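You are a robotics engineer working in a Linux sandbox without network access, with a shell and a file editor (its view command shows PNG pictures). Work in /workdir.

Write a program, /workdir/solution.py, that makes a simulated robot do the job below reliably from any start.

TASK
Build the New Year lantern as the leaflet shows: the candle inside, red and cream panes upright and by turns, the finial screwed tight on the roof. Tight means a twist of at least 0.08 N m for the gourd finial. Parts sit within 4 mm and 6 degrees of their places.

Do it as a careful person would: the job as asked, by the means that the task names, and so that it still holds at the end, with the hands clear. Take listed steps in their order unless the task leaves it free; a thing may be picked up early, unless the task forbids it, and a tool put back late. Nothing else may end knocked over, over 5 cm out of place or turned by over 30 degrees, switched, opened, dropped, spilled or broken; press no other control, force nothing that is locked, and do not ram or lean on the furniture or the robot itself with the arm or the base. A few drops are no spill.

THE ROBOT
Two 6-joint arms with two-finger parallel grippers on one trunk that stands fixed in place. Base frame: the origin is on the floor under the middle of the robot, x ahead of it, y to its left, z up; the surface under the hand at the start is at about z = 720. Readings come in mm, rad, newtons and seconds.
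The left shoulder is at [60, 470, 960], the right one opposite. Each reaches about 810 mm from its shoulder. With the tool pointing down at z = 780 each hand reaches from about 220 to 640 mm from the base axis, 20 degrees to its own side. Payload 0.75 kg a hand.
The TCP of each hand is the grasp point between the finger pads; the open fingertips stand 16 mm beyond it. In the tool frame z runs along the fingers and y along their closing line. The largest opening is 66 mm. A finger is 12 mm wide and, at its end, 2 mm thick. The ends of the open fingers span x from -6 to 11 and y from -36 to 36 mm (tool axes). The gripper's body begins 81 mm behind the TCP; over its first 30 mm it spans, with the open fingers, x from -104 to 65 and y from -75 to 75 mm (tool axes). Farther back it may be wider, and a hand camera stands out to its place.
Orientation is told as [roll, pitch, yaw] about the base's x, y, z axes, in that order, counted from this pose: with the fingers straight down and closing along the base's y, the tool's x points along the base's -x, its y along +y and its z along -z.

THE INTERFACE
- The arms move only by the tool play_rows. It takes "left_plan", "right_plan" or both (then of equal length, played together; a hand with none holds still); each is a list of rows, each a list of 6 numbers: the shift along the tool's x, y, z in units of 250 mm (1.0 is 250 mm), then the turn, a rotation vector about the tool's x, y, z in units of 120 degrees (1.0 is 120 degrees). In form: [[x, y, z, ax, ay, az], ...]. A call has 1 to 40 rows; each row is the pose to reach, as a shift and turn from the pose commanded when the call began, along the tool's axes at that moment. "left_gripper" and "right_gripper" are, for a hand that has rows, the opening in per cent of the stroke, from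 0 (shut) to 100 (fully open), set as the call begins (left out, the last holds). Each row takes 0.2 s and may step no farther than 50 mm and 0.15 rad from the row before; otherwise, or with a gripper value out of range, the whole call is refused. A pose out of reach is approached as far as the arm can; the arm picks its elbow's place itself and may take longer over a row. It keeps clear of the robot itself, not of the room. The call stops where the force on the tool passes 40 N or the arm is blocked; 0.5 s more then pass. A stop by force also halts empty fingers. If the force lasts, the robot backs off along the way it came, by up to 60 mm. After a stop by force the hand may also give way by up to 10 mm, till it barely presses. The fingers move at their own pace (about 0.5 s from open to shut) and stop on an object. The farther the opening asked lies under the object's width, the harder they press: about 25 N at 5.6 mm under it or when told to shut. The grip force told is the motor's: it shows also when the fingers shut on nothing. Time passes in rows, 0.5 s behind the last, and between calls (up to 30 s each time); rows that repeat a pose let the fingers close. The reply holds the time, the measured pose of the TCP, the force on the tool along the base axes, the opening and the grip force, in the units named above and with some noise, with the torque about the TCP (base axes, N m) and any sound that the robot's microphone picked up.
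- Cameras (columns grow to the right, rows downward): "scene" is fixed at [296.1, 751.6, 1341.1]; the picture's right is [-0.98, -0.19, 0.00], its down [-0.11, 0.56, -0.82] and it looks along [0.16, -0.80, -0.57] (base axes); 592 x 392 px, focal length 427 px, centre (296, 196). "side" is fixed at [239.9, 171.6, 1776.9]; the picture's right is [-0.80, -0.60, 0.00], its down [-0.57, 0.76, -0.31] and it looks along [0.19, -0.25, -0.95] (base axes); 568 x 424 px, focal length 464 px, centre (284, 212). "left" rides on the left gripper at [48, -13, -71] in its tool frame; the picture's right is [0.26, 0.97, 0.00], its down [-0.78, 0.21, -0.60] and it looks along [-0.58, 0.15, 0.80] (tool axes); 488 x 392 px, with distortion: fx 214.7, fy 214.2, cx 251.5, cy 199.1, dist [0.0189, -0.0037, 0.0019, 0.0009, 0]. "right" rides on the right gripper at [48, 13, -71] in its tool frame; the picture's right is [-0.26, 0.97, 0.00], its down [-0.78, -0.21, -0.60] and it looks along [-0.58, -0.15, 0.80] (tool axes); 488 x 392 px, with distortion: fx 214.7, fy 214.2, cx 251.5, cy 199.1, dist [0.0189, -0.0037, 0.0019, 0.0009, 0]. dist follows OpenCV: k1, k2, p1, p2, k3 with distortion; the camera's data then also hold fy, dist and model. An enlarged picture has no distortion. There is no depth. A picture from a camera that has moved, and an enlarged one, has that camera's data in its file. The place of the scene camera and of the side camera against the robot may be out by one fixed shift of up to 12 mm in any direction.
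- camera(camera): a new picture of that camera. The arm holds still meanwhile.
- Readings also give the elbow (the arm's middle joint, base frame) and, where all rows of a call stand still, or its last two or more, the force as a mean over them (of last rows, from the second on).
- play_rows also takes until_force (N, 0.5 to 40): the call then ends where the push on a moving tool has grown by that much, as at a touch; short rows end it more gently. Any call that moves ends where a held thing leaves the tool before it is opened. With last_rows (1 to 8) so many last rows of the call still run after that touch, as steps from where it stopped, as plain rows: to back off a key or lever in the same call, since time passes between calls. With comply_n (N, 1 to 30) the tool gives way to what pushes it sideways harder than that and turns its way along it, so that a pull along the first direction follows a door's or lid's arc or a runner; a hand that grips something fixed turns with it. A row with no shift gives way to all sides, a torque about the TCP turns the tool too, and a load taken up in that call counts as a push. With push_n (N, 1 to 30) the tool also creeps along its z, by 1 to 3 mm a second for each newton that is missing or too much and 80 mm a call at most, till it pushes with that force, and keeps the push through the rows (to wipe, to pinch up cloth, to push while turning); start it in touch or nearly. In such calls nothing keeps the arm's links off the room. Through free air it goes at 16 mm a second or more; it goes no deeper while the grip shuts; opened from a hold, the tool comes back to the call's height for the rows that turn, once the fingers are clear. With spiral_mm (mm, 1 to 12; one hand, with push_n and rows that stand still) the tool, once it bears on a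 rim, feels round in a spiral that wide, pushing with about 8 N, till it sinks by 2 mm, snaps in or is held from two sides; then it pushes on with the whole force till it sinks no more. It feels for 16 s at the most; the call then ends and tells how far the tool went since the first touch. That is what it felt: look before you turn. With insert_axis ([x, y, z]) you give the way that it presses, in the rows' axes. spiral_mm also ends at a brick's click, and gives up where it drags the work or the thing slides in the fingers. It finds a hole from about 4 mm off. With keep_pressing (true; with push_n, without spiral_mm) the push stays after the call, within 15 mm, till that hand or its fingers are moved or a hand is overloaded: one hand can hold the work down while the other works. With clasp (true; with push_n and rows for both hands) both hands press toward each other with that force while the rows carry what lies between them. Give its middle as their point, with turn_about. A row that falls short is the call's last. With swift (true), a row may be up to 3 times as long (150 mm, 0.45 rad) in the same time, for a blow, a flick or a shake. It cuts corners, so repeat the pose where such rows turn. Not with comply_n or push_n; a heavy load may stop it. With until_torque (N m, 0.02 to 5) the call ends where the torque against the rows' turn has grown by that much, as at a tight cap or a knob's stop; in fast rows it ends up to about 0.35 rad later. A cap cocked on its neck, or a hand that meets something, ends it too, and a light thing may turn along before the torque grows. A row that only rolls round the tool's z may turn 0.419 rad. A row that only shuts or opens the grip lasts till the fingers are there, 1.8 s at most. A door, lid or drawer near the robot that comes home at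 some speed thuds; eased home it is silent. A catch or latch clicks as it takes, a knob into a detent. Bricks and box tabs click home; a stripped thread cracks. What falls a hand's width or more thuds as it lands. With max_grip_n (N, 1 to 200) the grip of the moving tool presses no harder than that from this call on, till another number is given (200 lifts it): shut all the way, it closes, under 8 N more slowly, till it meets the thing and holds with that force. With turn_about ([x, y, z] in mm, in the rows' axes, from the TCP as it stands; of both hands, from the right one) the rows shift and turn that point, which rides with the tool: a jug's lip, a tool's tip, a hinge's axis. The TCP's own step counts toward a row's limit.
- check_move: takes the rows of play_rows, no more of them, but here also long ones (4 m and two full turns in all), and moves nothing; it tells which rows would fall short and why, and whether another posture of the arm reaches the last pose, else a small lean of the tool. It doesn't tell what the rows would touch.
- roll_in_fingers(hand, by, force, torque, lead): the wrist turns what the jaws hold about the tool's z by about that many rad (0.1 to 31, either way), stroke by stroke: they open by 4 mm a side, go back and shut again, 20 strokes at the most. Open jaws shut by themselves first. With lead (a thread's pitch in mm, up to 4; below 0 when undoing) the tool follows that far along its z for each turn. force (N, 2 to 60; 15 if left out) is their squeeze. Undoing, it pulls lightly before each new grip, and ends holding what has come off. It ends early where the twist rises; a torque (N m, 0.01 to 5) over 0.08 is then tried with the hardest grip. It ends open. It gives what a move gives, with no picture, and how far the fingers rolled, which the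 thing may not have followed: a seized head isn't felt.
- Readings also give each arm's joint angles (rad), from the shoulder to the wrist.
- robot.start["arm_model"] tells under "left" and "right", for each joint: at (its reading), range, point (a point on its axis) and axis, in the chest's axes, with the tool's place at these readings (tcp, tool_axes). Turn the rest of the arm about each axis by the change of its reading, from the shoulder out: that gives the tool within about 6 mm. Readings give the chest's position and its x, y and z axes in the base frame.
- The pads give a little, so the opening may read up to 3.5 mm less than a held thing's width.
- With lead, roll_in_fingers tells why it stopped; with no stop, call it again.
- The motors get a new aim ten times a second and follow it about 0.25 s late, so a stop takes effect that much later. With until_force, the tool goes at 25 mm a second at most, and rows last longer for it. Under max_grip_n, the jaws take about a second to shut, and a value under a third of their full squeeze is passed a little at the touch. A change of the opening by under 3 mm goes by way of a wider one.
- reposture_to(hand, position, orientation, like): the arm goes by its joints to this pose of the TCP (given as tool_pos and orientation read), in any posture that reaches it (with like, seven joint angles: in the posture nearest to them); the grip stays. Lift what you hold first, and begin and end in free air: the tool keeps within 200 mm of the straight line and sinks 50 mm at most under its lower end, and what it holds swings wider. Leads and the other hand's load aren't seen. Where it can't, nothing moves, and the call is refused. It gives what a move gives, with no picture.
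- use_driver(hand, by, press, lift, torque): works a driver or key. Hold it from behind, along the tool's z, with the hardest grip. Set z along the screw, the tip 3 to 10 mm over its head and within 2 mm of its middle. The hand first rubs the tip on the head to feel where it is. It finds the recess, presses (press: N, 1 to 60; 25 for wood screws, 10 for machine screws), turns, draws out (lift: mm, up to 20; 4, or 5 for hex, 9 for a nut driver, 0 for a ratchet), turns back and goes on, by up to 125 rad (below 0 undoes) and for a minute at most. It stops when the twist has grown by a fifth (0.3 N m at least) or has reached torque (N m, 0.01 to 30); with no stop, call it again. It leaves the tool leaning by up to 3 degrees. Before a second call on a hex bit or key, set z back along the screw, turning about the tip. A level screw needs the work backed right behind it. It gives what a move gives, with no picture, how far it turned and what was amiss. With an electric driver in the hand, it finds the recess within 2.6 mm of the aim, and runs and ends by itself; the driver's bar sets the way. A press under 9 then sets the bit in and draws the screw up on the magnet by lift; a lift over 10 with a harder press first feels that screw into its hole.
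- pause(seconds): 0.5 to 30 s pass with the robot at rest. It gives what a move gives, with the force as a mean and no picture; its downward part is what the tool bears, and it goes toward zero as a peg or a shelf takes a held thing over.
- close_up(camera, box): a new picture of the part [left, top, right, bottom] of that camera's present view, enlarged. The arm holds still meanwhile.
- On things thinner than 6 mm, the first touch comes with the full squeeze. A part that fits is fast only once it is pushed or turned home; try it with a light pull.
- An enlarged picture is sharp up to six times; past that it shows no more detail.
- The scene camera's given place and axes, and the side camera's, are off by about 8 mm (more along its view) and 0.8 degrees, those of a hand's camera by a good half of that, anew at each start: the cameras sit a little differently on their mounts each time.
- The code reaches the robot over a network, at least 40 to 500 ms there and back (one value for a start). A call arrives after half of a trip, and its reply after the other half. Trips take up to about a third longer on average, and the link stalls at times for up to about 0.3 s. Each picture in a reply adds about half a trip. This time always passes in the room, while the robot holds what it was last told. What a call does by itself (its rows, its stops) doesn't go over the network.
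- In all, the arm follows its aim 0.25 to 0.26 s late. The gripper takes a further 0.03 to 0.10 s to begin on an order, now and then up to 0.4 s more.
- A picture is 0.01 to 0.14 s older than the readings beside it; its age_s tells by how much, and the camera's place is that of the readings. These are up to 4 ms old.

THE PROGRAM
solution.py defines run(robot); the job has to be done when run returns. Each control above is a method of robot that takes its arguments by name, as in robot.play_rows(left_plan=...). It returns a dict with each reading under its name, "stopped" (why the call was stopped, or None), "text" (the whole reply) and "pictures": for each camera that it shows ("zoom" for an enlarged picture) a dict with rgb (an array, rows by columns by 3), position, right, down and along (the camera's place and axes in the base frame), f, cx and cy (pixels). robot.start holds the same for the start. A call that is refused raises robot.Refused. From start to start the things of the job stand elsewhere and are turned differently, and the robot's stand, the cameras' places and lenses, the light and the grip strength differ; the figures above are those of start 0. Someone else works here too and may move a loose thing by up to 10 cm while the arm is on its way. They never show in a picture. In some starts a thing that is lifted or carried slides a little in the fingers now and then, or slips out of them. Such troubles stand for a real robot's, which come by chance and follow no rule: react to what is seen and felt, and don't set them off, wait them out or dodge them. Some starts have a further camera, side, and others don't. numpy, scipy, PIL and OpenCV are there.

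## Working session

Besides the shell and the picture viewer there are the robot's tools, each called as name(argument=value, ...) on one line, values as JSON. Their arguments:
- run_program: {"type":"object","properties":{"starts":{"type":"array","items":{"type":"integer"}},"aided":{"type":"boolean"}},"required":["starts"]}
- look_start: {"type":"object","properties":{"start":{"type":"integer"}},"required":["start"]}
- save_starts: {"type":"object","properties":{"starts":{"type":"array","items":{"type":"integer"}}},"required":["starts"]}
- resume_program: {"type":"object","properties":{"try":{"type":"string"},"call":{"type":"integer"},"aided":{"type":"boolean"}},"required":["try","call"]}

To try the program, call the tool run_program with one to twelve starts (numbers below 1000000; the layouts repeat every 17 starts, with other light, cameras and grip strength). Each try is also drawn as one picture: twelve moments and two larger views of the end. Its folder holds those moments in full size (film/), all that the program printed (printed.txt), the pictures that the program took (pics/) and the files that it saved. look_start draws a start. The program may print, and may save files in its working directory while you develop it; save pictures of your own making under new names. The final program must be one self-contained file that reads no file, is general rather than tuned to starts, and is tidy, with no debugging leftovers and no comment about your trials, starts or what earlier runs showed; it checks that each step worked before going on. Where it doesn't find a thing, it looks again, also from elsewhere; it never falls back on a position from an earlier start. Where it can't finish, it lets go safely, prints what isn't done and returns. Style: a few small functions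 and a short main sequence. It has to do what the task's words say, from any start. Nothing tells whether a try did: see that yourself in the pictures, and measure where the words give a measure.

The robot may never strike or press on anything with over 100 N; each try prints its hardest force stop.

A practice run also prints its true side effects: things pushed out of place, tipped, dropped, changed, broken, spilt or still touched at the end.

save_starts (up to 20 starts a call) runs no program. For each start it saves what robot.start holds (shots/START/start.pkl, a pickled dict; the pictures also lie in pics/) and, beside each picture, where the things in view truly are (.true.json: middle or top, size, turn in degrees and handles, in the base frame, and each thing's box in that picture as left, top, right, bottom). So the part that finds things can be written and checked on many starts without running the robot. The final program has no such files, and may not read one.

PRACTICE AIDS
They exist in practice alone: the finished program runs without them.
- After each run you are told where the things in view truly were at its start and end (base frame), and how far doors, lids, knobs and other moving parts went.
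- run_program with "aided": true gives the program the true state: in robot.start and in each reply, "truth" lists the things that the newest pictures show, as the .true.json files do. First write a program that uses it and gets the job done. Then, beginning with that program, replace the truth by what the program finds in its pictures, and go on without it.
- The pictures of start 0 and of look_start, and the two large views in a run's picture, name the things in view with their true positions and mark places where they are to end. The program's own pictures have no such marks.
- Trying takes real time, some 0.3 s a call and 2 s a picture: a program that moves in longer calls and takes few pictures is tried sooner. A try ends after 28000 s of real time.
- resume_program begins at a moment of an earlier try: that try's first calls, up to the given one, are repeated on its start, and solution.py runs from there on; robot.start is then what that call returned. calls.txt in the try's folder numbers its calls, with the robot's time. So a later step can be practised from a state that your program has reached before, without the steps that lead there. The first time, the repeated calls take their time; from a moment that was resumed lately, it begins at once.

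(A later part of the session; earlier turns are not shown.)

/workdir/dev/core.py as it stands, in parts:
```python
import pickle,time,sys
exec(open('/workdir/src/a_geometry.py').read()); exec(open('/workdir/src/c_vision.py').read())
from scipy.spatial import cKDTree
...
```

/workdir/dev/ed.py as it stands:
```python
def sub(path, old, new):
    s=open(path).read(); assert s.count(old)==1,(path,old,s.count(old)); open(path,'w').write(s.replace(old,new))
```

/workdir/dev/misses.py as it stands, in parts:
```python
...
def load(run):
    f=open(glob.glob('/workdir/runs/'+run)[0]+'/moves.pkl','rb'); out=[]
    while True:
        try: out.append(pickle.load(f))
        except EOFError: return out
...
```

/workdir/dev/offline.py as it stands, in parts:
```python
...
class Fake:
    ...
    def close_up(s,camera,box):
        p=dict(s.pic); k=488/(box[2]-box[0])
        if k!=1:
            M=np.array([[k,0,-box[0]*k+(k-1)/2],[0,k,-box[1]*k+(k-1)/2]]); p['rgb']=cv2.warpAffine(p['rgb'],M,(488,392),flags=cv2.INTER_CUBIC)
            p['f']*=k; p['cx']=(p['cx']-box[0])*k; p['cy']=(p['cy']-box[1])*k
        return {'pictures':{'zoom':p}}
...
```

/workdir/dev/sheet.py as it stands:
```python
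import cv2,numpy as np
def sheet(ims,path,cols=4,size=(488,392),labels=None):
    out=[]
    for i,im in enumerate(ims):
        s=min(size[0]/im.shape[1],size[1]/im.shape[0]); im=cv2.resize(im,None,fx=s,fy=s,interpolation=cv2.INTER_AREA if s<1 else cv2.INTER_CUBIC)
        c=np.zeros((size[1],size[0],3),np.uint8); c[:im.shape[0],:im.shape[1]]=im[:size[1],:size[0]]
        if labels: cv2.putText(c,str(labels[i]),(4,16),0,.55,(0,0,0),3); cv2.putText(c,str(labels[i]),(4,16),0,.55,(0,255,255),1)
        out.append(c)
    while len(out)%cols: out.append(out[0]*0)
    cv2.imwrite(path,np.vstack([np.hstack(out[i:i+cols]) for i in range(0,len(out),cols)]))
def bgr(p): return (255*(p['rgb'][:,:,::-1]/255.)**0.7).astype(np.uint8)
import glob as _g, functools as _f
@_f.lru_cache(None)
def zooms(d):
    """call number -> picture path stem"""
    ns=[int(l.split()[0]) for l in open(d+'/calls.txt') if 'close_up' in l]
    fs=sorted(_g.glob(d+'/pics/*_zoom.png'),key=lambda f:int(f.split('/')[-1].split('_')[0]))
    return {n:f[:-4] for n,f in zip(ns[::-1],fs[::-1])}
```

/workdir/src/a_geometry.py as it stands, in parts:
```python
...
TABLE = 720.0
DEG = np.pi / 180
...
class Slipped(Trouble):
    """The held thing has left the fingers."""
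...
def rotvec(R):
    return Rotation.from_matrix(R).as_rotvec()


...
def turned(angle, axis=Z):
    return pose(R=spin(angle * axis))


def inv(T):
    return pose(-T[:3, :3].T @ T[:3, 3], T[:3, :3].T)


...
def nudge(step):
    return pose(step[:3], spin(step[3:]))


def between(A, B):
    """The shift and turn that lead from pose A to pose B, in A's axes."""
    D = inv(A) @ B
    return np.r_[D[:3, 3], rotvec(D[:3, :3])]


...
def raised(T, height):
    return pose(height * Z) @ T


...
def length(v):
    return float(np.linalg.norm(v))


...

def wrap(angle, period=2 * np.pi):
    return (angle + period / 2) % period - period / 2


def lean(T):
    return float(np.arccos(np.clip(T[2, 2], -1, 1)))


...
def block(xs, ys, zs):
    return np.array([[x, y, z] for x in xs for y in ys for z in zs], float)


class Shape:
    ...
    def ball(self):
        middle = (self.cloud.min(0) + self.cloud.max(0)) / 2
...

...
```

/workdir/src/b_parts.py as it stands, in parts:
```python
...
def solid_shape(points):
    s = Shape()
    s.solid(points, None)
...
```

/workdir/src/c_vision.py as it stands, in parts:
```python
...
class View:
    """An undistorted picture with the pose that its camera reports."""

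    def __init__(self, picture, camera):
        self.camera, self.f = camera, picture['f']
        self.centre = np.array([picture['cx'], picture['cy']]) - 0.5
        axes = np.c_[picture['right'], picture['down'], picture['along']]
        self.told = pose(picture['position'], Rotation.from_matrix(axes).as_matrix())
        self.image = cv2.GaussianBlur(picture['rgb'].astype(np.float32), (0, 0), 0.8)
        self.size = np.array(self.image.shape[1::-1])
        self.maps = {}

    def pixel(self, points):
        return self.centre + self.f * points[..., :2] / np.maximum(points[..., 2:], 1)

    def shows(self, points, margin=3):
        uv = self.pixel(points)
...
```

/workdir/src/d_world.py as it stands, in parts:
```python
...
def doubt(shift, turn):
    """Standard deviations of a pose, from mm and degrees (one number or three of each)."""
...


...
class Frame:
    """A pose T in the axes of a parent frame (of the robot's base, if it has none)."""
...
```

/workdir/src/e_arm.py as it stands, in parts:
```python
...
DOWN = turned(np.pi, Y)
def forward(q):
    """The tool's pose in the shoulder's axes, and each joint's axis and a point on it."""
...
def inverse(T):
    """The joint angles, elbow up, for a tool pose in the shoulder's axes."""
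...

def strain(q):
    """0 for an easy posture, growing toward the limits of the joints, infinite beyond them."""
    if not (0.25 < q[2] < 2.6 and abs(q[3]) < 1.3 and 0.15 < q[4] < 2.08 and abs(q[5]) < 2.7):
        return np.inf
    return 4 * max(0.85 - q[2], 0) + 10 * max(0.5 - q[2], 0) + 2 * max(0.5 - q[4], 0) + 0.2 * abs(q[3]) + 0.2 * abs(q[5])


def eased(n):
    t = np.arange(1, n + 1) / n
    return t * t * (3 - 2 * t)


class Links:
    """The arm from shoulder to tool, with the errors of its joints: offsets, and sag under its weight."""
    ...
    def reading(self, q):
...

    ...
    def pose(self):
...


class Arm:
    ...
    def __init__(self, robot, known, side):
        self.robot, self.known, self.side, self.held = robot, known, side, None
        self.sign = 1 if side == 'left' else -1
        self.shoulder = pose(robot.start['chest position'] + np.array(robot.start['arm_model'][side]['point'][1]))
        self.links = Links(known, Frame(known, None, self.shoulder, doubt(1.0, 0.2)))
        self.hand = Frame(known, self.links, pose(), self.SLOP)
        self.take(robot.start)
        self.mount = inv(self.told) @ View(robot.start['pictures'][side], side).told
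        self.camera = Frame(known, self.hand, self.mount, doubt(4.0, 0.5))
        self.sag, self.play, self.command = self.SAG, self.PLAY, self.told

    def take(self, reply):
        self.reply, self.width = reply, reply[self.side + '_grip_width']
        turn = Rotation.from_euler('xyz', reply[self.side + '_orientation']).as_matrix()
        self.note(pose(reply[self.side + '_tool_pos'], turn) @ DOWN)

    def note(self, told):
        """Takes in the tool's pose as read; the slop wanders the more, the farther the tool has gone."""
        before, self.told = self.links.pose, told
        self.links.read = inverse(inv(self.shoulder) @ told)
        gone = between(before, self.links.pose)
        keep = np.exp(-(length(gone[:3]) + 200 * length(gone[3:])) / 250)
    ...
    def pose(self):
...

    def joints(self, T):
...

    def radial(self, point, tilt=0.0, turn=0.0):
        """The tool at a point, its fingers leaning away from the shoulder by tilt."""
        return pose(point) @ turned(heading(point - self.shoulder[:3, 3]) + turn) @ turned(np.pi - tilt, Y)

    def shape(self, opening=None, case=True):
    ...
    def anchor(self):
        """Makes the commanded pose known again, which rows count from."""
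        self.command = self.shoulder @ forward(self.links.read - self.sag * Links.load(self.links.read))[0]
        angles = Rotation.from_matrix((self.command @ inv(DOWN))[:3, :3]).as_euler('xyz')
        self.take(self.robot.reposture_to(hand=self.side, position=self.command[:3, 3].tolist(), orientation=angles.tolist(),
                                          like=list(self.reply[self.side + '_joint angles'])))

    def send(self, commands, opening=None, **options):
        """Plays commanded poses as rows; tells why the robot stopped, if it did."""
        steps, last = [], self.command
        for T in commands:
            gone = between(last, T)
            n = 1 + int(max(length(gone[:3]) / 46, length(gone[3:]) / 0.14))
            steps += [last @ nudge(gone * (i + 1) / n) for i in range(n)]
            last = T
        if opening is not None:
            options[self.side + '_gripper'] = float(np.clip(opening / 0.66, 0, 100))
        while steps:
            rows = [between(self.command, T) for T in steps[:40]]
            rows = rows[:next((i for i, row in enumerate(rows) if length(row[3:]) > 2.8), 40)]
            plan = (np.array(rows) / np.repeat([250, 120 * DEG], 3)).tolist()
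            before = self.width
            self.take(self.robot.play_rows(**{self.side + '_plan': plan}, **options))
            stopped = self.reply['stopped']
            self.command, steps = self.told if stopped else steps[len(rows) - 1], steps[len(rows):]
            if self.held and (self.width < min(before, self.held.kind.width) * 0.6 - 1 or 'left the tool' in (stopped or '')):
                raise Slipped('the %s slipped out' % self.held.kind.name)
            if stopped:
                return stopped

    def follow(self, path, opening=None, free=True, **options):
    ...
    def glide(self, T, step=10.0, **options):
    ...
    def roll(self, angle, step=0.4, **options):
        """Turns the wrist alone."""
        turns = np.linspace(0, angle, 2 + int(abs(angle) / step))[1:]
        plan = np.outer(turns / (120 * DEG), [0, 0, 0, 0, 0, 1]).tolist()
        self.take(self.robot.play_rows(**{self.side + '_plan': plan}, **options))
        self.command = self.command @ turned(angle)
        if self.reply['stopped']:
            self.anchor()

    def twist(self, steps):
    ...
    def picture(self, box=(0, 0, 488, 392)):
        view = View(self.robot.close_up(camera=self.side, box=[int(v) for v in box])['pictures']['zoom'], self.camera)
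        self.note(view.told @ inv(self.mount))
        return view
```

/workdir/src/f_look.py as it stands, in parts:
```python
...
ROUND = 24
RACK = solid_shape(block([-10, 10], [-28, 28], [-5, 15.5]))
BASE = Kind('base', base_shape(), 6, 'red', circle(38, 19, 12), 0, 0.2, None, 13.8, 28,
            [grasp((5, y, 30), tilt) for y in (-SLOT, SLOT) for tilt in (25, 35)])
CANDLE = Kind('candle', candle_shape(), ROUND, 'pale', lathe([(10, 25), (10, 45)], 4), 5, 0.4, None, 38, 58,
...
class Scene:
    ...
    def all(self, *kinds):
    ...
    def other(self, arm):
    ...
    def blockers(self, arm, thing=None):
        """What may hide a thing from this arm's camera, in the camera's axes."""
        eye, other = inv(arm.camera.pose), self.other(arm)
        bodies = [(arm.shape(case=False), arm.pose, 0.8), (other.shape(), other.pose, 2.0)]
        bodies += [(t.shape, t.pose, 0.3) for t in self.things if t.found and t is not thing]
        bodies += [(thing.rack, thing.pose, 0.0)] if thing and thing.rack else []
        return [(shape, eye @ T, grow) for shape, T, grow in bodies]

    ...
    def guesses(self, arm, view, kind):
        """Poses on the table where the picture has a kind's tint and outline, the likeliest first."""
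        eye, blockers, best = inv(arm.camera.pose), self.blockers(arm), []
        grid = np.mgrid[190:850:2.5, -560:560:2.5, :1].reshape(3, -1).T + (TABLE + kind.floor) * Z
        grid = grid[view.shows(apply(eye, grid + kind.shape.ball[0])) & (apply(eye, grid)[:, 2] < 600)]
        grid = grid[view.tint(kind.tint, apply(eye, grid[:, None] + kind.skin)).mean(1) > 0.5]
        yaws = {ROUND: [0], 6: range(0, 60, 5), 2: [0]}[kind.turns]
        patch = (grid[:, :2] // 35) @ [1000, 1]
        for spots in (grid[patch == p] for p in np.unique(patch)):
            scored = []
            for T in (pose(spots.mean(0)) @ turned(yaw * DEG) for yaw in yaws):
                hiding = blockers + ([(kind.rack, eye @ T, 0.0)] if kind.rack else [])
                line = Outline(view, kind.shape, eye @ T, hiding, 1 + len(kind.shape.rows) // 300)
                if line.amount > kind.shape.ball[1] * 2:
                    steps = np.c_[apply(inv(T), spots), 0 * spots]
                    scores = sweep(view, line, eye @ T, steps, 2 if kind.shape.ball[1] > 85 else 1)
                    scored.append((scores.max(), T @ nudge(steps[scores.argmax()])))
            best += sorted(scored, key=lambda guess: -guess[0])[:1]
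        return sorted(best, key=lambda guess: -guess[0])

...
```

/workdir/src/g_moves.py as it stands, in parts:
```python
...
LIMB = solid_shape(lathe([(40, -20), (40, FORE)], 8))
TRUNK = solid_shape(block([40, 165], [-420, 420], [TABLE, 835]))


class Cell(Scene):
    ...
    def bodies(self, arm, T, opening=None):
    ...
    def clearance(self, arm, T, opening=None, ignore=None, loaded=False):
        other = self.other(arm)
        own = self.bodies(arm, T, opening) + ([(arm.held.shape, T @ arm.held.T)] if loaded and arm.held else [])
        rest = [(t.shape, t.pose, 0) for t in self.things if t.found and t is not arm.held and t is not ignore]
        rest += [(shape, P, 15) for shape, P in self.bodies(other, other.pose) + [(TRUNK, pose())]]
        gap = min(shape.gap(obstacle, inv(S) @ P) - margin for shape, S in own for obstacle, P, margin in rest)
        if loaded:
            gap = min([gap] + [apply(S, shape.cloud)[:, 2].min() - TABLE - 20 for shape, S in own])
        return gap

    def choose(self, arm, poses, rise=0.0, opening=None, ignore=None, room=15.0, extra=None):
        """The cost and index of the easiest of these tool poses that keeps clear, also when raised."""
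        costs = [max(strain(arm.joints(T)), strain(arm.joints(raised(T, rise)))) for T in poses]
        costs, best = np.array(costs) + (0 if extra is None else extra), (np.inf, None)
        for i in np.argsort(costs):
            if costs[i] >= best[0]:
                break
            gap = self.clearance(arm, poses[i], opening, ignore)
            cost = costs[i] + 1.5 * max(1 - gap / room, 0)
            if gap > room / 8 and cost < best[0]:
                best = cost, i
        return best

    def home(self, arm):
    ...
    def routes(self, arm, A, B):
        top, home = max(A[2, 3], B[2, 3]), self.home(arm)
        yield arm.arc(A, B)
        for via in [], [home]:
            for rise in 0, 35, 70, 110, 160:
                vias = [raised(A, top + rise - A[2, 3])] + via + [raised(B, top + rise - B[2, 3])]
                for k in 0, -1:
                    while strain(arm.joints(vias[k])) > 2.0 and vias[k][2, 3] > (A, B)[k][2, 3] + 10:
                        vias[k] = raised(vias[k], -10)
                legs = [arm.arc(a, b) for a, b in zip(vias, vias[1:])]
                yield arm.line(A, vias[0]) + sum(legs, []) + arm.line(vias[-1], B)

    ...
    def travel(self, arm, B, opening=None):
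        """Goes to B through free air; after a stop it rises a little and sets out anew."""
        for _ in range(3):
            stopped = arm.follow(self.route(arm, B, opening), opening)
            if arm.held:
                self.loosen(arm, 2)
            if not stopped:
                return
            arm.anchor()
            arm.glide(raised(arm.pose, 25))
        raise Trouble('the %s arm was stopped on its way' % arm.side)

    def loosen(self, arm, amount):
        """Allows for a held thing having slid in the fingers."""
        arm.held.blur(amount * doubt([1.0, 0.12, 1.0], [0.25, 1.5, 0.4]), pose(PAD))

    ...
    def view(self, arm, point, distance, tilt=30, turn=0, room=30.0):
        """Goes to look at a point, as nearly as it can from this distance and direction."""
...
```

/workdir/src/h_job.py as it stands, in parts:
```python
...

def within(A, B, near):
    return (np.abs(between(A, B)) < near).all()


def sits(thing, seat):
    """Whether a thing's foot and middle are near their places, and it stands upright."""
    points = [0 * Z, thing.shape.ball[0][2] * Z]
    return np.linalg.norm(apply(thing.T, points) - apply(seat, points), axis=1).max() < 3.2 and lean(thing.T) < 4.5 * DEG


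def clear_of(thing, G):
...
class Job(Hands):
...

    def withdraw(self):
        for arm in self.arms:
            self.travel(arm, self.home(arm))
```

```bash
cd /workdir && for f in dev/hooks.py dev/x_main.py dev/x_res.py dev/t_plan.py dev/offline.py dev/ed.py dev/build.py; do echo "#### $f"; cat $f; done
```

```text
#### dev/hooks.py


# ================================================================ DEV HOOKS
import pickle, time, os, sys
np.set_printoptions(precision=2, suppress=True, linewidth=200)
_LOG = open('log.txt', 'w'); _N = [0, 0]; _TRUTH = {}; _CLOCK = [0]
def _real():
    os.utime('log.txt'); return os.path.getmtime('log.txt') - _T0
_T0 = os.path.getmtime('log.txt')
def log(*a):
    print('[%d %.0f %.0f]' % (_N[0], _CLOCK[0], _real()), *a, file=_LOG, flush=True)
def six(e): return '%s %s' % (e[:3].round(1), (e[3:] / DEG).round(1))
class Spy:
    def __init__(s, r): s.r = r; s.start = r.start; s.Refused = r.Refused
    def __getattr__(s, k):
        if k in ('r',) or k.startswith('__'): raise AttributeError(k)
        f = getattr(s.r, k)
        def g(**kw):
            out = f(**kw); _N[0] += 1; _CLOCK[0] = out.get('clock', _CLOCK[0])
            if out.get('truth'): _TRUTH['last'] = out['truth']
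            if out.get('stopped'): log('STOPPED', k, out['stopped'])
            if k not in ('close_up', 'camera'):
                t = out['text']
                for line in t.split('\n'):
                    if line and 'joints allow' not in line and not line.startswith(('clock', 'left_', 'right_', 'chest', 'truth')): log('   text:', line[:300])
            return out
        return g
def bgr(v): return (255 * (np.clip(v.image[:, :, ::-1], 0, 255) / 255.) ** 0.7).astype(np.uint8)
os.makedirs('ov', exist_ok=True)
_track, _last = track, {}
def track(view, shape, T, spread, blockers):
    out = _track(view, shape, T, spread, blockers)
    _last.update(view=view, shape=shape, T=T, spread=spread, blockers=blockers, out=out)
    return out
def overlay(tag):
    v, out = _last['view'], _last['out']; im = bgr(v)
    line = Outline(v, _last['shape'], out[0], _last['blockers'])
    for q in line.uv: cv2.circle(im, (int(q[0] * 16), int(q[1] * 16)), 10, (0, 255, 0), -1, cv2.LINE_AA, 4)
    cv2.putText(im, '%d %s %.2f' % (_N[0], tag, out[1]), (4, 385), 0, .55, (0, 0, 0), 3); cv2.putText(im, '%d %s %.2f' % (_N[0], tag, out[1]), (4, 385), 0, .55, (0, 255, 255), 1)
    _N[1] += 1; cv2.imwrite('ov/%04d_%d.jpg' % (_N[0], _N[1]), im, [1, 88])
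    with open('fits.pkl', 'ab') as f:
        pickle.dump(dict(n=_N[0], tag=tag, T=_last['T'], spread=_last['spread'], out=out, bl=[(getattr(b[0], 'tag', None), b[1], b[2]) for b in _last['blockers']]), f)
    return line.amount
_gs = gripper_shape
def gripper_shape(o, c=0):
    s = _gs(o, c); s.tag = ('grip', o, c); return s
for _k in BASE, CANDLE, POST, RED, CREAM, CROWN, ROOF, FINIAL: _k.shape.tag = _k.name
RACK.tag = 'rack'
def wrapm(cls, name):
    def deco(f):
        old = getattr(cls, name)
        setattr(cls, name, lambda *a, **k: f(old, *a, **k))
    return deco
def nm(s, t): return '%s%d' % (t.kind.name, s.things.index(t))
@wrapm(Scene, 'measure')
def _(old, s, arm, view, thing, *a, **k):
    sc = old(s, arm, view, thing, *a, **k); am = overlay(arm.side[0] + ' ' + nm(s, thing))
    log('    measure', arm.side[0], nm(s, thing), 'score %.2f amount %d f %d' % (sc, am, view.f), 'moved', six(between(_last['T'], _last['out'][0])), 'sd', six(np.sqrt(np.diag(_last['spread']))))
    return sc
@wrapm(Scene, 'look_at_fingers')
def _(old, s, arm):
    ok = old(s, arm); overlay('fingers'); log('fingers', arm.side, '%.2f' % _last['out'][1], six(between(arm.mount, arm.camera.T))); return ok
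@wrapm(Scene, 'confirm')
def _(old, s, arm, thing, T):
    n = _N[0]; ok = old(s, arm, thing, T)
    if _N[0] > n: overlay('confirm %s %s' % (thing.kind.name, ok)); log('  confirm', thing.kind.name, T[:3, 3], ok, '%.2f' % _last['out'][1], thing.pose[:3, 3] if ok else '')
    return ok
@wrapm(Scene, 'guesses')
def _(old, s, arm, view, kind):
    g = old(s, arm, view, kind); log(' guesses', arm.side, kind.name, len(g), np.array([x[0] for x in g[:8]])); return g
@wrapm(Cell, 'travel')
def _(old, s, arm, B, *a, **k):
    t = time.process_time(); old(s, arm, B, *a, **k); log('  travel', arm.side[0], B[:3, 3].round(), 'err', six(between(B, arm.pose)), 'q', arm.links.read, 'cpu %.1f' % (time.process_time() - t))
def truth(*names):
    for t in _TRUTH.get('last', []):
        if not names or any(n in t['name'] for n in names): log('      TRUE', t['name'], t['centre'], 'yaw', t['yaw'], 'tilt', t['tilt'], t['foot_top_z'])
def report(s):
    for t in s.things:
        if t.found: log('   thing', nm(s, t), apply(t.pose, [0, 0, t.shape.ball[0][2]]).round(1), 'foot %.1f yaw %.1f lean %.1f' % (t.pose[2, 3], heading(t.pose[:, 0]) / DEG, lean(t.pose) / DEG))
        else: log('   MISSING', nm(s, t))
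def dump(s):
    F = s.known.frames; ix = lambda f: None if f is None else F.index(f)
    st = dict(P=s.known.P, start=_START[0], n=_N[0], extra={k: v for k, v in s.__dict__.items() if isinstance(v, (int, float, str, np.ndarray))},
              frames=[dict(errors=f.errors, read=f.read) if isinstance(f, Links) else dict(T=f.T, parent=ix(f.parent)) for f in F],
              things=[(t.found, t.rack is not None) for t in s.things],
              arms=[dict(sag=a.sag, play=a.play, command=a.command, told=a.told, width=a.width, held=ix(a.held), reply={k: v for k, v in a.reply.items() if k != 'pictures'}) for a in s.arms])
    pickle.dump(st, open('state_%d.pkl' % _N[0], 'wb')); log('STATE saved', _N[0])
_START = [None]
def restore(robot, path):
    st = pickle.load(open(path, 'rb')); robot.start = _START[0] = st['start']; s = Job(robot); F = s.known.frames; _N[0] = st['n']
    s.known.P = st['P']; s.__dict__.update(st['extra'])
    for f, d in zip(F, st['frames']):
        f.__dict__.update(d)
        if 'parent' in d: f.parent = None if d['parent'] is None else F[d['parent']]
    for t, (found, rack) in zip(s.things, st['things']): t.found, t.rack = found, t.kind.rack if rack else None
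    for a, d in zip(s.arms, st['arms']):
        a.__dict__.update(d); a.held = None if d['held'] is None else F[d['held']]
    return s
def fresh(robot):
    st = dict(robot.start); st['pictures'] = {k: dict(v, rgb=v['rgb'][:8, :8]) for k, v in st['pictures'].items()}; _START[0] = st
    return Job(robot)
@wrapm(Hands, 'steer')
def _(old, s, arm, host, target, watch, *a, **k):
    moving = arm.held or arm.hand
    def w():
        m0 = between(host.pose @ target, moving.pose); ok = bool(watch()); log('   steer', arm.side[0], nm(s, host), ok, 'before', six(m0), 'after', six(between(host.pose @ target, moving.pose))); return ok
    r = old(s, arm, host, target, w, *a, **k); log('  steered', r); return r
@wrapm(Arm, 'grip')
def _(old, a, o, **k):
    T = a.pose; r = old(a, o, **k); log('  grip', a.side[0], o, 'width', a.width, 'force', a.reply[a.side + '_finger_force'], 'moved', six(between(T, a.pose))); return r
@wrapm(Hands, 'lift')
def _(old, s, arm, thing, G, h):
    r = old(s, arm, thing, G, h); log('  lifted', nm(s, thing), r, 'pad in thing', apply(inv(thing.T), PAD), 'lean %.1f' % (lean(thing.pose) / DEG)); return r
@wrapm(Hands, 'lower')
def _(old, s, arm, host, seat, depth):
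    r = old(s, arm, host, seat, depth); log('  pressed', r, six(between(host.pose @ seat, arm.held.pose)), 'force', arm.reply[arm.side + '_ft_force']); return r
@wrapm(Hands, 'plan_grasp')
def _(old, s, arm, t, *a):
    r = old(s, arm, t, *a); log('  plan', arm.side[0], nm(s, t), 'cost %.2f' % r[0], 'tilt %.0f' % (180 - lean(r[1]) / DEG), 'q', arm.joints(t.pose @ r[1])); return r
@wrapm(Job, 'fit_in')
def _(old, s, arm, thing, host, seat, *a, **k):
    log('FIT', nm(s, thing)); r = old(s, arm, thing, host, seat, *a, **k)
    log('FITTED', nm(s, thing), 'at', apply(thing.pose, [0, 0, thing.shape.ball[0][2]]), 'in host', thing.T[:3, 3], 'off %.1f' % length((thing.T - seat)[:2, 3]), 'lean %.1f' % (lean(thing.T) / DEG))
    near(apply(thing.pose, thing.shape.ball[0])); truth('base'); dump(s); return r
def near(p):
    t = min(_TRUTH.get('last', []), key=lambda t: length(p - t['centre']), default=None)
    if t: log('      TRUE', t['name'], t['centre'], 'yaw', t['yaw'], 'tilt', t['tilt'], t['foot_top_z'])
def steps(job, names):
    import traceback
    try:
        for name in names:
            log('STEP', name); getattr(job, name)(); dump(job)
    except Exception as e:
        log('FAILED', traceback.format_exc()); print('FAILED', name, repr(e))
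    report(job)
@wrapm(Arm, 'follow')
def _(old, a, path, *ar, **k):
    d = dict(side=a.side, n=_N[0], q0=a.links.read.copy(), path=np.array([a.links.reading(q) for q in path]), sag=a.sag.copy(), play=a.play.copy(), free=k.get('free', True), held=a.held and a.held.kind.name, c0=inverse(inv(a.shoulder) @ a.command))
    r = old(a, path, *ar, **k); d.update(q1=a.links.read.copy(), stopped=r)
    with open('moves.pkl', 'ab') as f: pickle.dump(d, f)
    if len(path) < 12: log('     move', a.side[0], len(path), 'by', ((d['path'][-1] - d['q0']) * 1e3).round(), 'miss', ((d['q1'] - d['path'][-1]) * 1e3).round(1))
    return r
@wrapm(Hands, 'recover')
def _(old, s, arm, thing):
    log('SLIPPED', nm(s, thing), 'believed', thing.pose[:3, 3], 'width', arm.width); print('SLIPPED', nm(s, thing), _N[0]); dump(s); return old(s, arm, thing)
@wrapm(Scene, 'search')
def _(old, s, arm, kinds):
    dump(s); return old(s, arm, kinds)
@wrapm(Hands, 'leave')
def _(old, s, arm, thing, host, seat):
    log('  release at', six(between(host.pose @ seat, thing.pose))); r = old(s, arm, thing, host, seat)
    log('  left', r, six(between(seat, thing.T)), 'middle', apply(inv(seat) @ thing.T, thing.shape.ball[0][2] * Z) - thing.shape.ball[0][2] * Z); return r
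@wrapm(Arm, 'roll')
def _(old, a, angle, *ar, **k):
    q = a.links.read[5]; old(a, angle, *ar, **k); r = a.reply
    log('    roll %.2f q6 %.3f -> %.3f lag %.1f' % (angle, q, a.links.read[5], 1e3 * wrap(inverse(inv(a.shoulder) @ a.command)[5] - a.links.read[5])), 'torque', r['right_wrist_torque'], 'force', r['right_ft_force'], 'w', a.width, 'grip', r['right_finger_force'])
@wrapm(Job, 'finial_height')
def _(old, s, arm):
    z = old(s, arm); log('FINIAL on roof', s.finial.T[:3, 3], 'lean %.1f' % (lean(s.finial.T) / DEG), 'hand', apply(inv(s.roof.pose), arm.pose[:3, 3]), 'roof', six(between(pose(9 * Z), s.roof.T)), 'base yaw %.1f' % (heading(s.base.pose[:, 0]) / DEG)); truth('base', 'roof'); return z
ALL = ['get_ready', 'draw_base_near', 'put_candle', 'put_posts', 'put_panes', 'put_crown', 'put_roof', 'fetch_finial', 'put_finial', 'withdraw']
#### dev/x_main.py

def overtighten(self):
    arm = self.right
    self.travel(arm, self.roof.pose @ raised(turned(heading((inv(self.roof.pose) @ arm.pose)[:3, 1]) - np.pi / 2) @ FROM_ABOVE[0], 110), 36)
    self.finial_height(arm); self.wind_back(arm); self.finial_height(arm); self.wind_back(arm); log('IDLE', arm.twist(5)); arm.grip(0)
    for i in range(14):
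        log('OVER', arm.twist(4)); self.look(self.left, self.roof); truth('base', 'roof')
    self.finial_height(arm); self.let_go(arm, self.finial)
Job.overtighten = overtighten
def run(robot):
    n = int(os.getcwd().split('start')[-1].split('/')[0]) if 'start' in os.getcwd() else int(robot.start['left_tool_pos'][0])
    steps(fresh(Spy(robot)), ALL[:-1] + ['overtighten'] * (n % 3 == 0) + ALL[-1:])
#### dev/x_res.py

def explore(self):
    arm = self.right; robot = self.robot; fin = self.finial
    def note(tag):
        r = arm.reply
        log(tag, 'stop', r['stopped'], 'q6 %.4f lag %.1f' % (arm.links.read[5], 1e3 * wrap(inverse(inv(arm.shoulder) @ arm.command)[5] - arm.links.read[5])), 'torque', r['right_wrist_torque'], 'force', r['right_ft_force'], 'w', arm.width, 'grip', r['right_finger_force'])
    def see():
        fin.blur(doubt([0.2, 0.2, 1], [0.3, 0.3, 0])); self.roof.blur(doubt([0.5, 0.5, 0.1], [0.1, 0.1, 2])); self.base.blur(doubt([0.5, 0.5, 0], [0, 0, 1]))
        self.look(self.left, fin, self.roof, wide=True); self.look(arm, fin, self.roof)
        log('FINIAL on roof', fin.T[:3, 3], 'lean %.1f' % (lean(fin.T) / DEG), 'hand', apply(inv(self.roof.pose), arm.pose[:3, 3]), 'roof yaw %.1f' % (heading(self.roof.pose[:, 0]) / DEG))
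        truth('base', 'roof')
    def centre():
        G = pose(apply(inv(fin.pose), arm.pose[:3, 3]) * [0, 0, 0] + 20 * Z) @ turned(heading((inv(fin.pose) @ arm.pose)[:3, 1]) - np.pi / 2) @ DOWN
        self.settle(arm, fin, G, doubt([0.8, 0.8, 2], 0.7)); log('   centred', six(between(fin.pose @ G, arm.pose)))
    self.observe(self.left, 200); self.persist(self.start_finial, arm, fin)
    arm.held = None; fin.hang(self.roof)
    stops = 0
    for i in range(14):
        if i: arm.grip(22); note('shut')
        stop = arm.roll(2.7 - arm.links.read[5], until_torque=0.1); note('STROKE %d' % i)
        arm.grip(36)
        if stop: arm.anchor(); note('anchored')
        see(); stops += bool(stop) and fin.T[2, 3] < 70
        arm.roll(-2.7 - arm.links.read[5]); note('back'); centre()
        if stops: break
    dump(self)
    arm.roll(2.0); centre()
    for i in range(8): arm.roll(0.015); note('free')
    for opening in 23, 21.5, 0:
        arm.grip(opening); note('shut')
        for i in range(10): arm.roll(0.02); note('tight %d' % opening)
        see()
        arm.roll(0.3, 0.05); note('more'); see()
        arm.grip(36); see()
    self.let_go(arm, fin); self.travel(arm, self.home(arm)); self.look(self.left, fin, self.roof)
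Job.explore = explore

def run(robot):
    job = restore(Spy(robot), '/workdir/runs/011_start0/state_341.pkl')
    for a in job.arms: a.sag, a.play = a.SAG, a.PLAY
    job.things[7].found = False; job.find(job.left, [POST])
    steps(job, ['put_posts', 'put_crown', 'put_roof', 'fetch_finial', 'explore'])
#### dev/t_plan.py
"""offline planning on all layouts with a perfect robot"""
import sys,glob,pickle,time,json
for p in sorted(glob.glob('/workdir/src/*.py')): exec(open(p).read())
np.set_printoptions(precision=2,suppress=True,linewidth=200)
V='-v' in sys.argv
def truth(n):
    out={}
    for f in glob.glob(f'/workdir/shots/{n}/pics/*.true.json'):
        for t in json.load(open(f))['things']: out[tuple(t['centre'])]=t
    return list(out.values())
ROWS=[0]
def follow(s,path,opening=None,free=True,**k):
    bad=[q for q in path if not(0.3<q[2]<2.65 and abs(q[3])<3 and -0.1<q[4]<2.15 and abs(q[5])<2.95)]
    if bad: print('   LIMIT',s.side,len(bad),bad[len(bad)//2])
    ROWS[0]+=len(path)+5
    s.links.read=path[-1].copy()
    if opening is not None: s.width=opening
Arm.follow=follow; Arm.anchor=lambda s:None
Arm.roll=lambda *a,**k:None; Job.screw_down=lambda *a:True
def grip(s,o,**k): s.width=o if o else s.want
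Arm.grip=grip
def look(s,arm,t,*a,**k):
    if V and arm.held is not t and not t.found: print('look at unfound')
    return [t,*a]
Scene.look=look; Scene.look_at_fingers=lambda s,a:True
def search(s,arm,kinds):
    for t in s.all(*kinds): t.found=True
Scene.search=search
ot=Hands.take
def take(s,arm,t,*a,**k):
    arm.want=t.kind.width-1; return ot(s,arm,t,*a,**k)
Hands.take=take
op=Hands.plan_grasp
def pg(s,arm,t,*a):
    r=op(s,arm,t,*a)
    if V or r[0]>2.5: print('   grasp',arm.side,t.kind.name,'cost %.2f'%r[0],'tilt %.0f'%(180-lean(r[1])/DEG),'q',arm.joints(t.pose@r[1]),'gap %.0f'%s.clearance(arm,t.pose@r[1],t.kind.opening,t))
    return r
Hands.plan_grasp=pg
otr=Cell.travel
def tr(s,arm,B,*a,**k):
    t=time.time(); r=ROWS[0]; otr(s,arm,B,*a,**k)
    if V or time.time()-t>6: print('      travel',arm.side,B[:3,3].round(),'rows',ROWS[0]-r,'q',arm.links.read,'cpu %.1f'%(time.time()-t))
Cell.travel=tr
FIN={0:(672,130),13:(675,80),5:(767,287)}
for n in [int(a) for a in sys.argv[1:] if a[0]!='-']:
    class R: start=pickle.load(open(f'/workdir/shots/{n}/start.pkl','rb'))
    J=Job(R); tt=truth(n); ROWS[0]=0; t0=time.time()
    for t in J.things:
        if t.kind is FINIAL:
            y0=np.mean([x['centre'][1] for x in truth(n) if 'post' in x['name']])-315; t.expect(pose((*FIN.get(n,(680,y0+220)),722)),1,1); continue
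        m=next(x for x in tt if all(w in x['name'] for w in t.kind.name.split())); tt.remove(m)
        t.expect(pose((*m['centre'][:2],m['centre'][2]-m['size'][2]/2))@turned((m['yaw']+90*('pane' in m['name']))*DEG),1,1)
    try:
        for step in STEPS if 'STEPS' in globals() else ['get_ready','draw_base_near','put_candle','put_posts','put_panes','put_crown','put_roof','fetch_finial','put_finial','withdraw']:
            if V: print(step)
            getattr(J,step)()
        print(n,'ok rows',ROWS[0],'cpu %.0f'%(time.time()-t0))
    except Trouble as e: print(n,'TROUBLE',step,e)
#### dev/offline.py
import sys,glob,pickle,time,json
sys.path.insert(0,'/workdir/dev')
for _p in sorted(glob.glob('/workdir/src/*.py')): exec(open(_p).read())
from sheet import *
np.set_printoptions(precision=2,suppress=True,linewidth=200)
def six(e): return '%s %s' % (e[:3].round(1), (e[3:] / DEG).round(1))
class Fake:
    Refused=KeyError
    def close_up(s,camera,box):
        p=dict(s.pic); k=488/(box[2]-box[0])
        if k!=1:
            M=np.array([[k,0,-box[0]*k+(k-1)/2],[0,k,-box[1]*k+(k-1)/2]]); p['rgb']=cv2.warpAffine(p['rgb'],M,(488,392),flags=cv2.INTER_CUBIC)
            p['f']*=k; p['cx']=(p['cx']-box[0])*k; p['cy']=(p['cy']-box[1])*k
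        return {'pictures':{'zoom':p}}
def pic(run,n):
    f=zooms('/workdir/runs/'+run)[n]; p=json.load(open(f+'.json')); p['rgb']=np.ascontiguousarray(cv2.imread(f+'.png')[:,:,::-1]); return p
def restore(run,n):
    st=pickle.load(open('/workdir/runs/%s/state_%d.pkl'%(run,n),'rb')); robot=Fake(); robot.start=st['start']; s=Job(robot); F=s.known.frames
    s.known.P = st['P']; s.__dict__.update(st['extra'])
    for f, d in zip(F, st['frames']):
        f.__dict__.update(d)
        if 'parent' in d: f.parent = None if d['parent'] is None else F[d['parent']]
    for t, (found, rack) in zip(s.things, st['things']): t.found, t.rack = found, t.kind.rack if rack else None
    for a, d in zip(s.arms, st['arms']):
        a.__dict__.update(d); a.held = None if d['held'] is None else F[d['held']]
    return s
def true_things(n):
    out={}
    for f in glob.glob('/workdir/shots/%d/**/*.true.json'%(n%17),recursive=True):
        d=json.load(open(f))
        for t in (d if isinstance(d,list) else d['things']): out[tuple(t['centre'])]=t
    return list(out.values())
#### dev/ed.py
def sub(path, old, new):
    s=open(path).read(); assert s.count(old)==1,(path,old,s.count(old)); open(path,'w').write(s.replace(old,new))
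#### dev/build.py
"""build.py [extra dev files...] -> solution.py (src/*.py in order, then extras)"""
import sys,glob
parts=sorted(glob.glob('/workdir/src/*.py'))+sys.argv[1:]
open('/workdir/solution.py','w').write(''.join(open(p).read() for p in parts))
```

```bash
cd /workdir && cp -r src src_019 && python3 - <<'E'
import pickle
s=pickle.load(open('shots/0/start.pkl','rb'))
m=s['arm_model']['left']; print(m['range']); print(m['at'])
E
grep -h "out of reach" runs/019_start*/log.txt | cut -c1-300 | sed 's/[0-9.]\+/N/g' | sort | uniq -c | sort -rn | head; grep -h "STOPPED" runs/019_start*/log.txt | cut -c1-200 | sed 's/[0-9.]\+/N/g' | sort | uniq -c | sort -rn | head -20; grep -h "text:" runs/019_start*/log.txt | cut -c1-200 | sed 's/[-0-9.]\+/N/g' | sort | uniq -c | sort -rn | head -30; ls runs/019_start5 | grep -v state_
```

```text
[[-3.05433, 3.05433], [-1.81514, 1.22173], [0.0, 0.0], [0.03491, 3.10669], [-3.05433, 3.05433], [-1.8326, 2.19911], [-3.05433, 3.05433]]
[0.93218, 0.42918, 0.0, 1.06901, 0.00087, 1.65754, 0.93148]
     45 [N N N]    text: left hand out of reach, approached as far as the arm can: row N (row N: joint N at its end (N is at the shoulder); short by N mm and N rad)
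      4 [N N N]    text: right hand out of reach, approached as far as the arm can: row N (row N: the arm would meet the robot's body; short by N mm and N rad)
      1 <run_path>NTrouble: the base is out of reach
      1     raise Trouble('the %s is out of reach' % thingNkindNname)
     13 [N N N] STOPPED play_rows stopped in row N (left hand): the force on the tool passed its limit at N N (the readings are from after the stop); the commanded pose is now the measured one
      3 [N N N] STOPPED play_rows stopped in row N (right hand): the torque grew by the amount asked; the commanded pose is now the measured one
      1 [N N N] STOPPED play_rows stopped in row N (left hand): the held thing left the tool; the commanded pose is now the measured one
     72 [N N N]    text: stops so far: N, the hardest at N N
     45 [N N N]    text: left hand out of reach, approached as far as the arm can: row N (row N: joint N at its end (N is at the shoulder); short by N mm and N rad)
     13 [N N N]    text: stopped in row N (left hand): the force on the tool passed its limit at N N (the readings are from after the stop); the commanded pose is now the measured one
      4 [N N N]    text: right hand out of reach, approached as far as the arm can: row N (row N: the arm would meet the robot's body; short by N mm and N rad)
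      3 [N N N]    text: stopped in row N (right hand): the torque grew by the amount asked; the commanded pose is now the measured one
      1 [N N N]    text: stopped in row N (left hand): the held thing left the tool; the commanded pose is now the measured one
calls.txt
film
film.png
fits.pkl
log.txt
moves.pkl
ov
pics
printed.txt
solution.py
```

```bash
cd /workdir && python3 - <<'E'
exec(open('dev/ed.py').read())
p='src/e_arm.py'
sub(p,'''def strain(q):
    """0 for an easy posture, growing toward the limits of the joints, infinite beyond them."""
    if not (0.25 < q[2] < 2.6 and abs(q[3]) < 1.3 and 0.15 < q[4] < 2.08 and abs(q[5]) < 2.7):
        return np.inf
    return 4 * max(0.85 - q[2], 0) + 10 * max(0.5 - q[2], 0) + 2 * max(0.5 - q[4], 0) + 0.2 * abs(q[3]) + 0.2 * abs(q[5])
''','''def strain(q):
    """0 for an easy posture, growing toward the limits of the joints, infinite beyond them."""
    if not (q[1] < 1.39 and 0.25 < q[2] < 2.6 and abs(q[3]) < 1.3 and 0.15 < q[4] < 2.08 and abs(q[5]) < 2.7):
        return np.inf
    near_limits = np.maximum([q[1] - 1.28, 0.85 - q[2], 0.5 - q[2], 0.5 - q[4]], 0) @ [20, 4, 10, 2]
    return near_limits + 0.2 * (abs(q[3]) + abs(q[5]))
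''')
sub(p,'''        self.take(robot.start)
        self.mount = inv(self.told) @ View(robot.start['pictures'][side], side).told
''','''        self.note(robot.start)
        self.mount = inv(self.told) @ camera_pose(robot.start['pictures'][side])
''')
sub(p,'''    def take(self, reply):
        self.reply, self.width = reply, reply[self.side + '_grip_width']
        turn = Rotation.from_euler('xyz', reply[self.side + '_orientation']).as_matrix()
        self.note(pose(reply[self.side + '_tool_pos'], turn) @ DOWN)

    def note(self, told):
        """Takes in the tool's pose as read; the slop wanders the more, the farther the tool has gone."""
        before, self.told = self.links.pose, told
        self.links.read = inverse(inv(self.shoulder) @ told)
''','''    def note(self, reply):
        """Takes in the readings; the slop wanders the more, the farther the tool has gone."""
        self.reply, self.width, before = reply, reply[self.side + '_grip_width'], self.links.pose
        turn = Rotation.from_euler('xyz', reply[self.side + '_orientation']).as_matrix()
        self.told = pose(reply[self.side + '_tool_pos'], turn) @ DOWN
        self.links.read = inverse(inv(self.shoulder) @ self.told)
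''')
sub(p,'''    def radial(self''','''    def strain(self, T):
        return strain(self.links.reading(self.joints(T)))

    def radial(self''')
sub(p,'''        self.command = self.shoulder @ forward(self.links.read - self.sag * Links.load(self.links.read))[0]
        angles = Rotation.from_matrix((self.command @ inv(DOWN))[:3, :3]).as_euler('xyz')
        self.take(self.robot.reposture_to(hand=self.side, position=self.command[:3, 3].tolist(), orientation=angles.tolist(),
                                          like=list(self.reply[self.side + '_joint angles'])))

    def send(self, commands, opening=None, **options):
        """Plays commanded poses as rows; tells why the robot stopped, if it did."""
''','''        self.command = self.shoulder @ forward(self.links.read - self.sag * Links.load(self.links.read))[0]
        angles = Rotation.from_matrix((self.command @ inv(DOWN))[:3, :3]).as_euler('xyz')
        try:
            self.note(self.robot.reposture_to(hand=self.side, position=self.command[:3, 3].tolist(), orientation=angles.tolist(),
                                              like=list(self.reply[self.side + '_joint angles'])))
        except self.robot.Refused:
            self.command = self.told

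    def play_rows(self, rows, **options):
        """Plays rows in mm and rad; tells whether the arm stopped short."""
        width, plan = self.width, (np.array(rows) / np.repeat([250, 120 * DEG], 3)).tolist()
        self.note(self.robot.play_rows(**{self.side + '_plan': plan}, **options))
        self.command, text = self.command @ nudge(rows[-1]), self.reply['text']
        stopped = bool(self.reply['stopped']) or 'hand out of reach' in text
        if stopped:
            self.anchor()
        if self.held and (self.width < 0.6 * width - 1 or 'left the tool' in text):
            raise Slipped('the %s slipped out' % self.held.kind.name)
        return stopped

    def send(self, commands, opening=None, **options):
        """Goes through these commanded poses; tells whether the arm stopped short."""
''')
sub(p,'''            plan = (np.array(rows) / np.repeat([250, 120 * DEG], 3)).tolist()
            before = self.width
            self.take(self.robot.play_rows(**{self.side + '_plan': plan}, **options))
            stopped = self.reply['stopped']
            self.command, steps = self.told if stopped else steps[len(rows) - 1], steps[len(rows):]
            if self.held and (self.width < min(before, self.held.kind.width) * 0.6 - 1 or 'left the tool' in (stopped or '')):
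                raise Slipped('the %s slipped out' % self.held.kind.name)
            if stopped:
                return stopped
''','''            if self.play_rows(rows, **options):
                return True
            steps = steps[len(rows):]
        return False
''')
sub(p,'''        plan = np.outer(turns / (120 * DEG), [0, 0, 0, 0, 0, 1]).tolist()
        self.take(self.robot.play_rows(**{self.side + '_plan': plan}, **options))
        self.command = self.command @ turned(angle)
        if self.reply['stopped']:
            self.anchor()
''','''        self.play_rows(np.outer(turns, [0, 0, 0, 0, 0, 1]), **options)
''')
sub(p,'''        view = View(self.robot.close_up(camera=self.side, box=[int(v) for v in box])['pictures']['zoom'], self.camera)
        self.note(view.told @ inv(self.mount))
        return view
''','''        return View(self.robot.close_up(camera=self.side, box=[int(v) for v in box])['pictures']['zoom'])
''')
sub(p,'''def eased(n):''','''def camera_pose(picture):
    axes = np.c_[picture['right'], picture['down'], picture['along']]
    return pose(picture['position'], Rotation.from_matrix(axes).as_matrix())


def eased(n):''')
p='src/c_vision.py'
sub(p,'''    """An undistorted picture with the pose that its camera reports."""

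    def __init__(self, picture, camera):
        self.camera, self.f = camera, picture['f']
        self.centre = np.array([picture['cx'], picture['cy']]) - 0.5
        axes = np.c_[picture['right'], picture['down'], picture['along']]
        self.told = pose(picture['position'], Rotation.from_matrix(axes).as_matrix())
''','''    """An undistorted picture; points are given in its camera's axes."""

    def __init__(self, picture):
        self.f, self.centre = picture['f'], np.array([picture['cx'], picture['cy']]) - 0.5
''')
E
grep -n "view.camera\|\.told\|View(" src/*.py dev/*.py | cut -c1-170
python3 - <<'E'
import pickle,numpy as np
exec(open('/workdir/dev/offline.py').read())
for n in (0,3,13,7):
    s=pickle.load(open(f'/workdir/shots/{n}/start.pkl','rb'))
    class R: start=s
    J=Job(R)
    for a in J.arms: print(n,a.side,a.mount[:3,3],rotvec(a.mount[:3,:3])/DEG)
E
```

```text
src/e_arm.py:96:        self.mount = inv(self.told) @ camera_pose(robot.start['pictures'][side])
src/e_arm.py:98:        self.sag, self.play, self.command = self.SAG, self.PLAY, self.told
src/e_arm.py:104:        self.told = pose(reply[self.side + '_tool_pos'], turn) @ DOWN
src/e_arm.py:105:        self.links.read = inverse(inv(self.shoulder) @ self.told)
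src/e_arm.py:141:            self.command = self.told
src/e_arm.py:223:        return View(self.robot.close_up(camera=self.side, box=[int(v) for v in box])['pictures']['zoom'])
dev/hooks.py:86:              arms=[dict(sag=a.sag, play=a.play, command=a.command, told=a.told, width=a.width, held=ix(a.held), reply={k: v for k, v in a.reply.items() i
0 left [ 47.94 -12.92 -70.82] [-31.16 -24.    72.28]
0 right [ 48.15  11.89 -70.94] [-25.7  -33.45 100.65]
3 left [ 48.51 -12.54 -71.02] [-31.09 -23.97  72.44]
3 right [ 48.37  13.75 -71.29] [-25.6  -33.33 100.87]
13 left [ 48.62 -12.29 -70.74] [-31.2  -23.94  72.4 ]
13 right [ 46.41  13.9  -69.36] [-25.57 -33.34 100.77]
7 left [ 47.17 -12.56 -70.89] [-31.14 -23.98  72.46]
7 right [ 47.22  11.58 -71.2 ] [-25.72 -33.36 100.9 ]
```

```bash
cd /workdir && python3 - <<'E'
exec(open('dev/ed.py').read())
p='src/e_arm.py'
sub(p,'''        self.mount = inv(self.told) @ camera_pose(robot.start['pictures'][side])
        self.camera = Frame(known, self.hand, self.mount, doubt(4.0, 0.5))
''','''        self.camera = Frame(known, self.hand, inv(self.told) @ camera_pose(robot.start['pictures'][side]), doubt(4.0, 0.5))
''')
p='src/g_moves.py'
sub(p,'''TRUNK = solid_shape(block([40, 165], [-420, 420], [TABLE, 835]))
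''','')
sub(p,'''        rest += [(shape, P, 15) for shape, P in self.bodies(other, other.pose) + [(TRUNK, pose())]]
''','''        rest += [(shape, P, 15) for shape, P in self.bodies(other, other.pose)] + [(TRUNK, pose(), 8)]
''')
sub(p,'''        costs = [max(strain(arm.joints(T)), strain(arm.joints(raised(T, rise)))) for T in poses]
''','''        costs = [max(arm.strain(T), arm.strain(raised(T, rise))) for T in poses]
''')
sub(p,'''while strain(arm.joints(vias[k])) > 2.0''','''while arm.strain(vias[k]) > 2.0''')
sub(p,'''            arm.anchor()
            arm.glide(raised(arm.pose, 25))''','''            arm.glide(raised(arm.pose, 25))''')
sub(p,'''    def loosen(self''','''    def withdraw(self):
        for arm in self.arms:
            if not within(self.home(arm), arm.pose, doubt(20, 6)):
                self.travel(arm, self.home(arm))

    def loosen(self''')
p='src/a_geometry.py'
sub(p,'''def lean(T):''','''def within(A, B, near):
    return (np.abs(between(A, B)) < near).all()


def apart(A, B):
    """The level distance between two poses."""
    return length((A - B)[:2, 3])


def lean(T):''')
sub(p,'''def wrap(angle, period=2 * np.pi):
    return (angle + period / 2) % period - period / 2


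''','')
p='src/f_look.py'
sub(p,'''RACK = solid_shape(block([-10, 10], [-28, 28], [-5, 15.5]))
''','''RACK = solid_shape(block([-10, 10], [-28, 28], [-5, 15.5]))
TRUNK = solid_shape(block([40, 180], [-420, 420], [TABLE, 838]))
''')
sub(p,'''(other.shape(), other.pose, 2.0)]''','''(other.shape(), other.pose, 2.0), (TRUNK, pose(), 2.0)]''')
sub(p,'''line.amount > kind.shape.ball[1] * 2:''','''line.amount > kind.shape.ball[1] * 1.3:''')
E
grep -n "wrap(" src/*.py dev/hooks.py | cut -c1-120; grep -h "confirm" runs/019_start*/log.txt | awk '{print $5,$6}' | sed 's/\[.*//' | sort | uniq -c
```

```text
dev/hooks.py:156:    log('    roll %.2f q6 %.3f -> %.3f lag %.1f' % (angle, q, a.links.read[5], 1e3 * wrap(inverse(inv(a
     19 base 
     12 candle 
     37 cream pane
     19 crown 
     13 finial 
    216 post 
     36 red pane
     12 roof 
```

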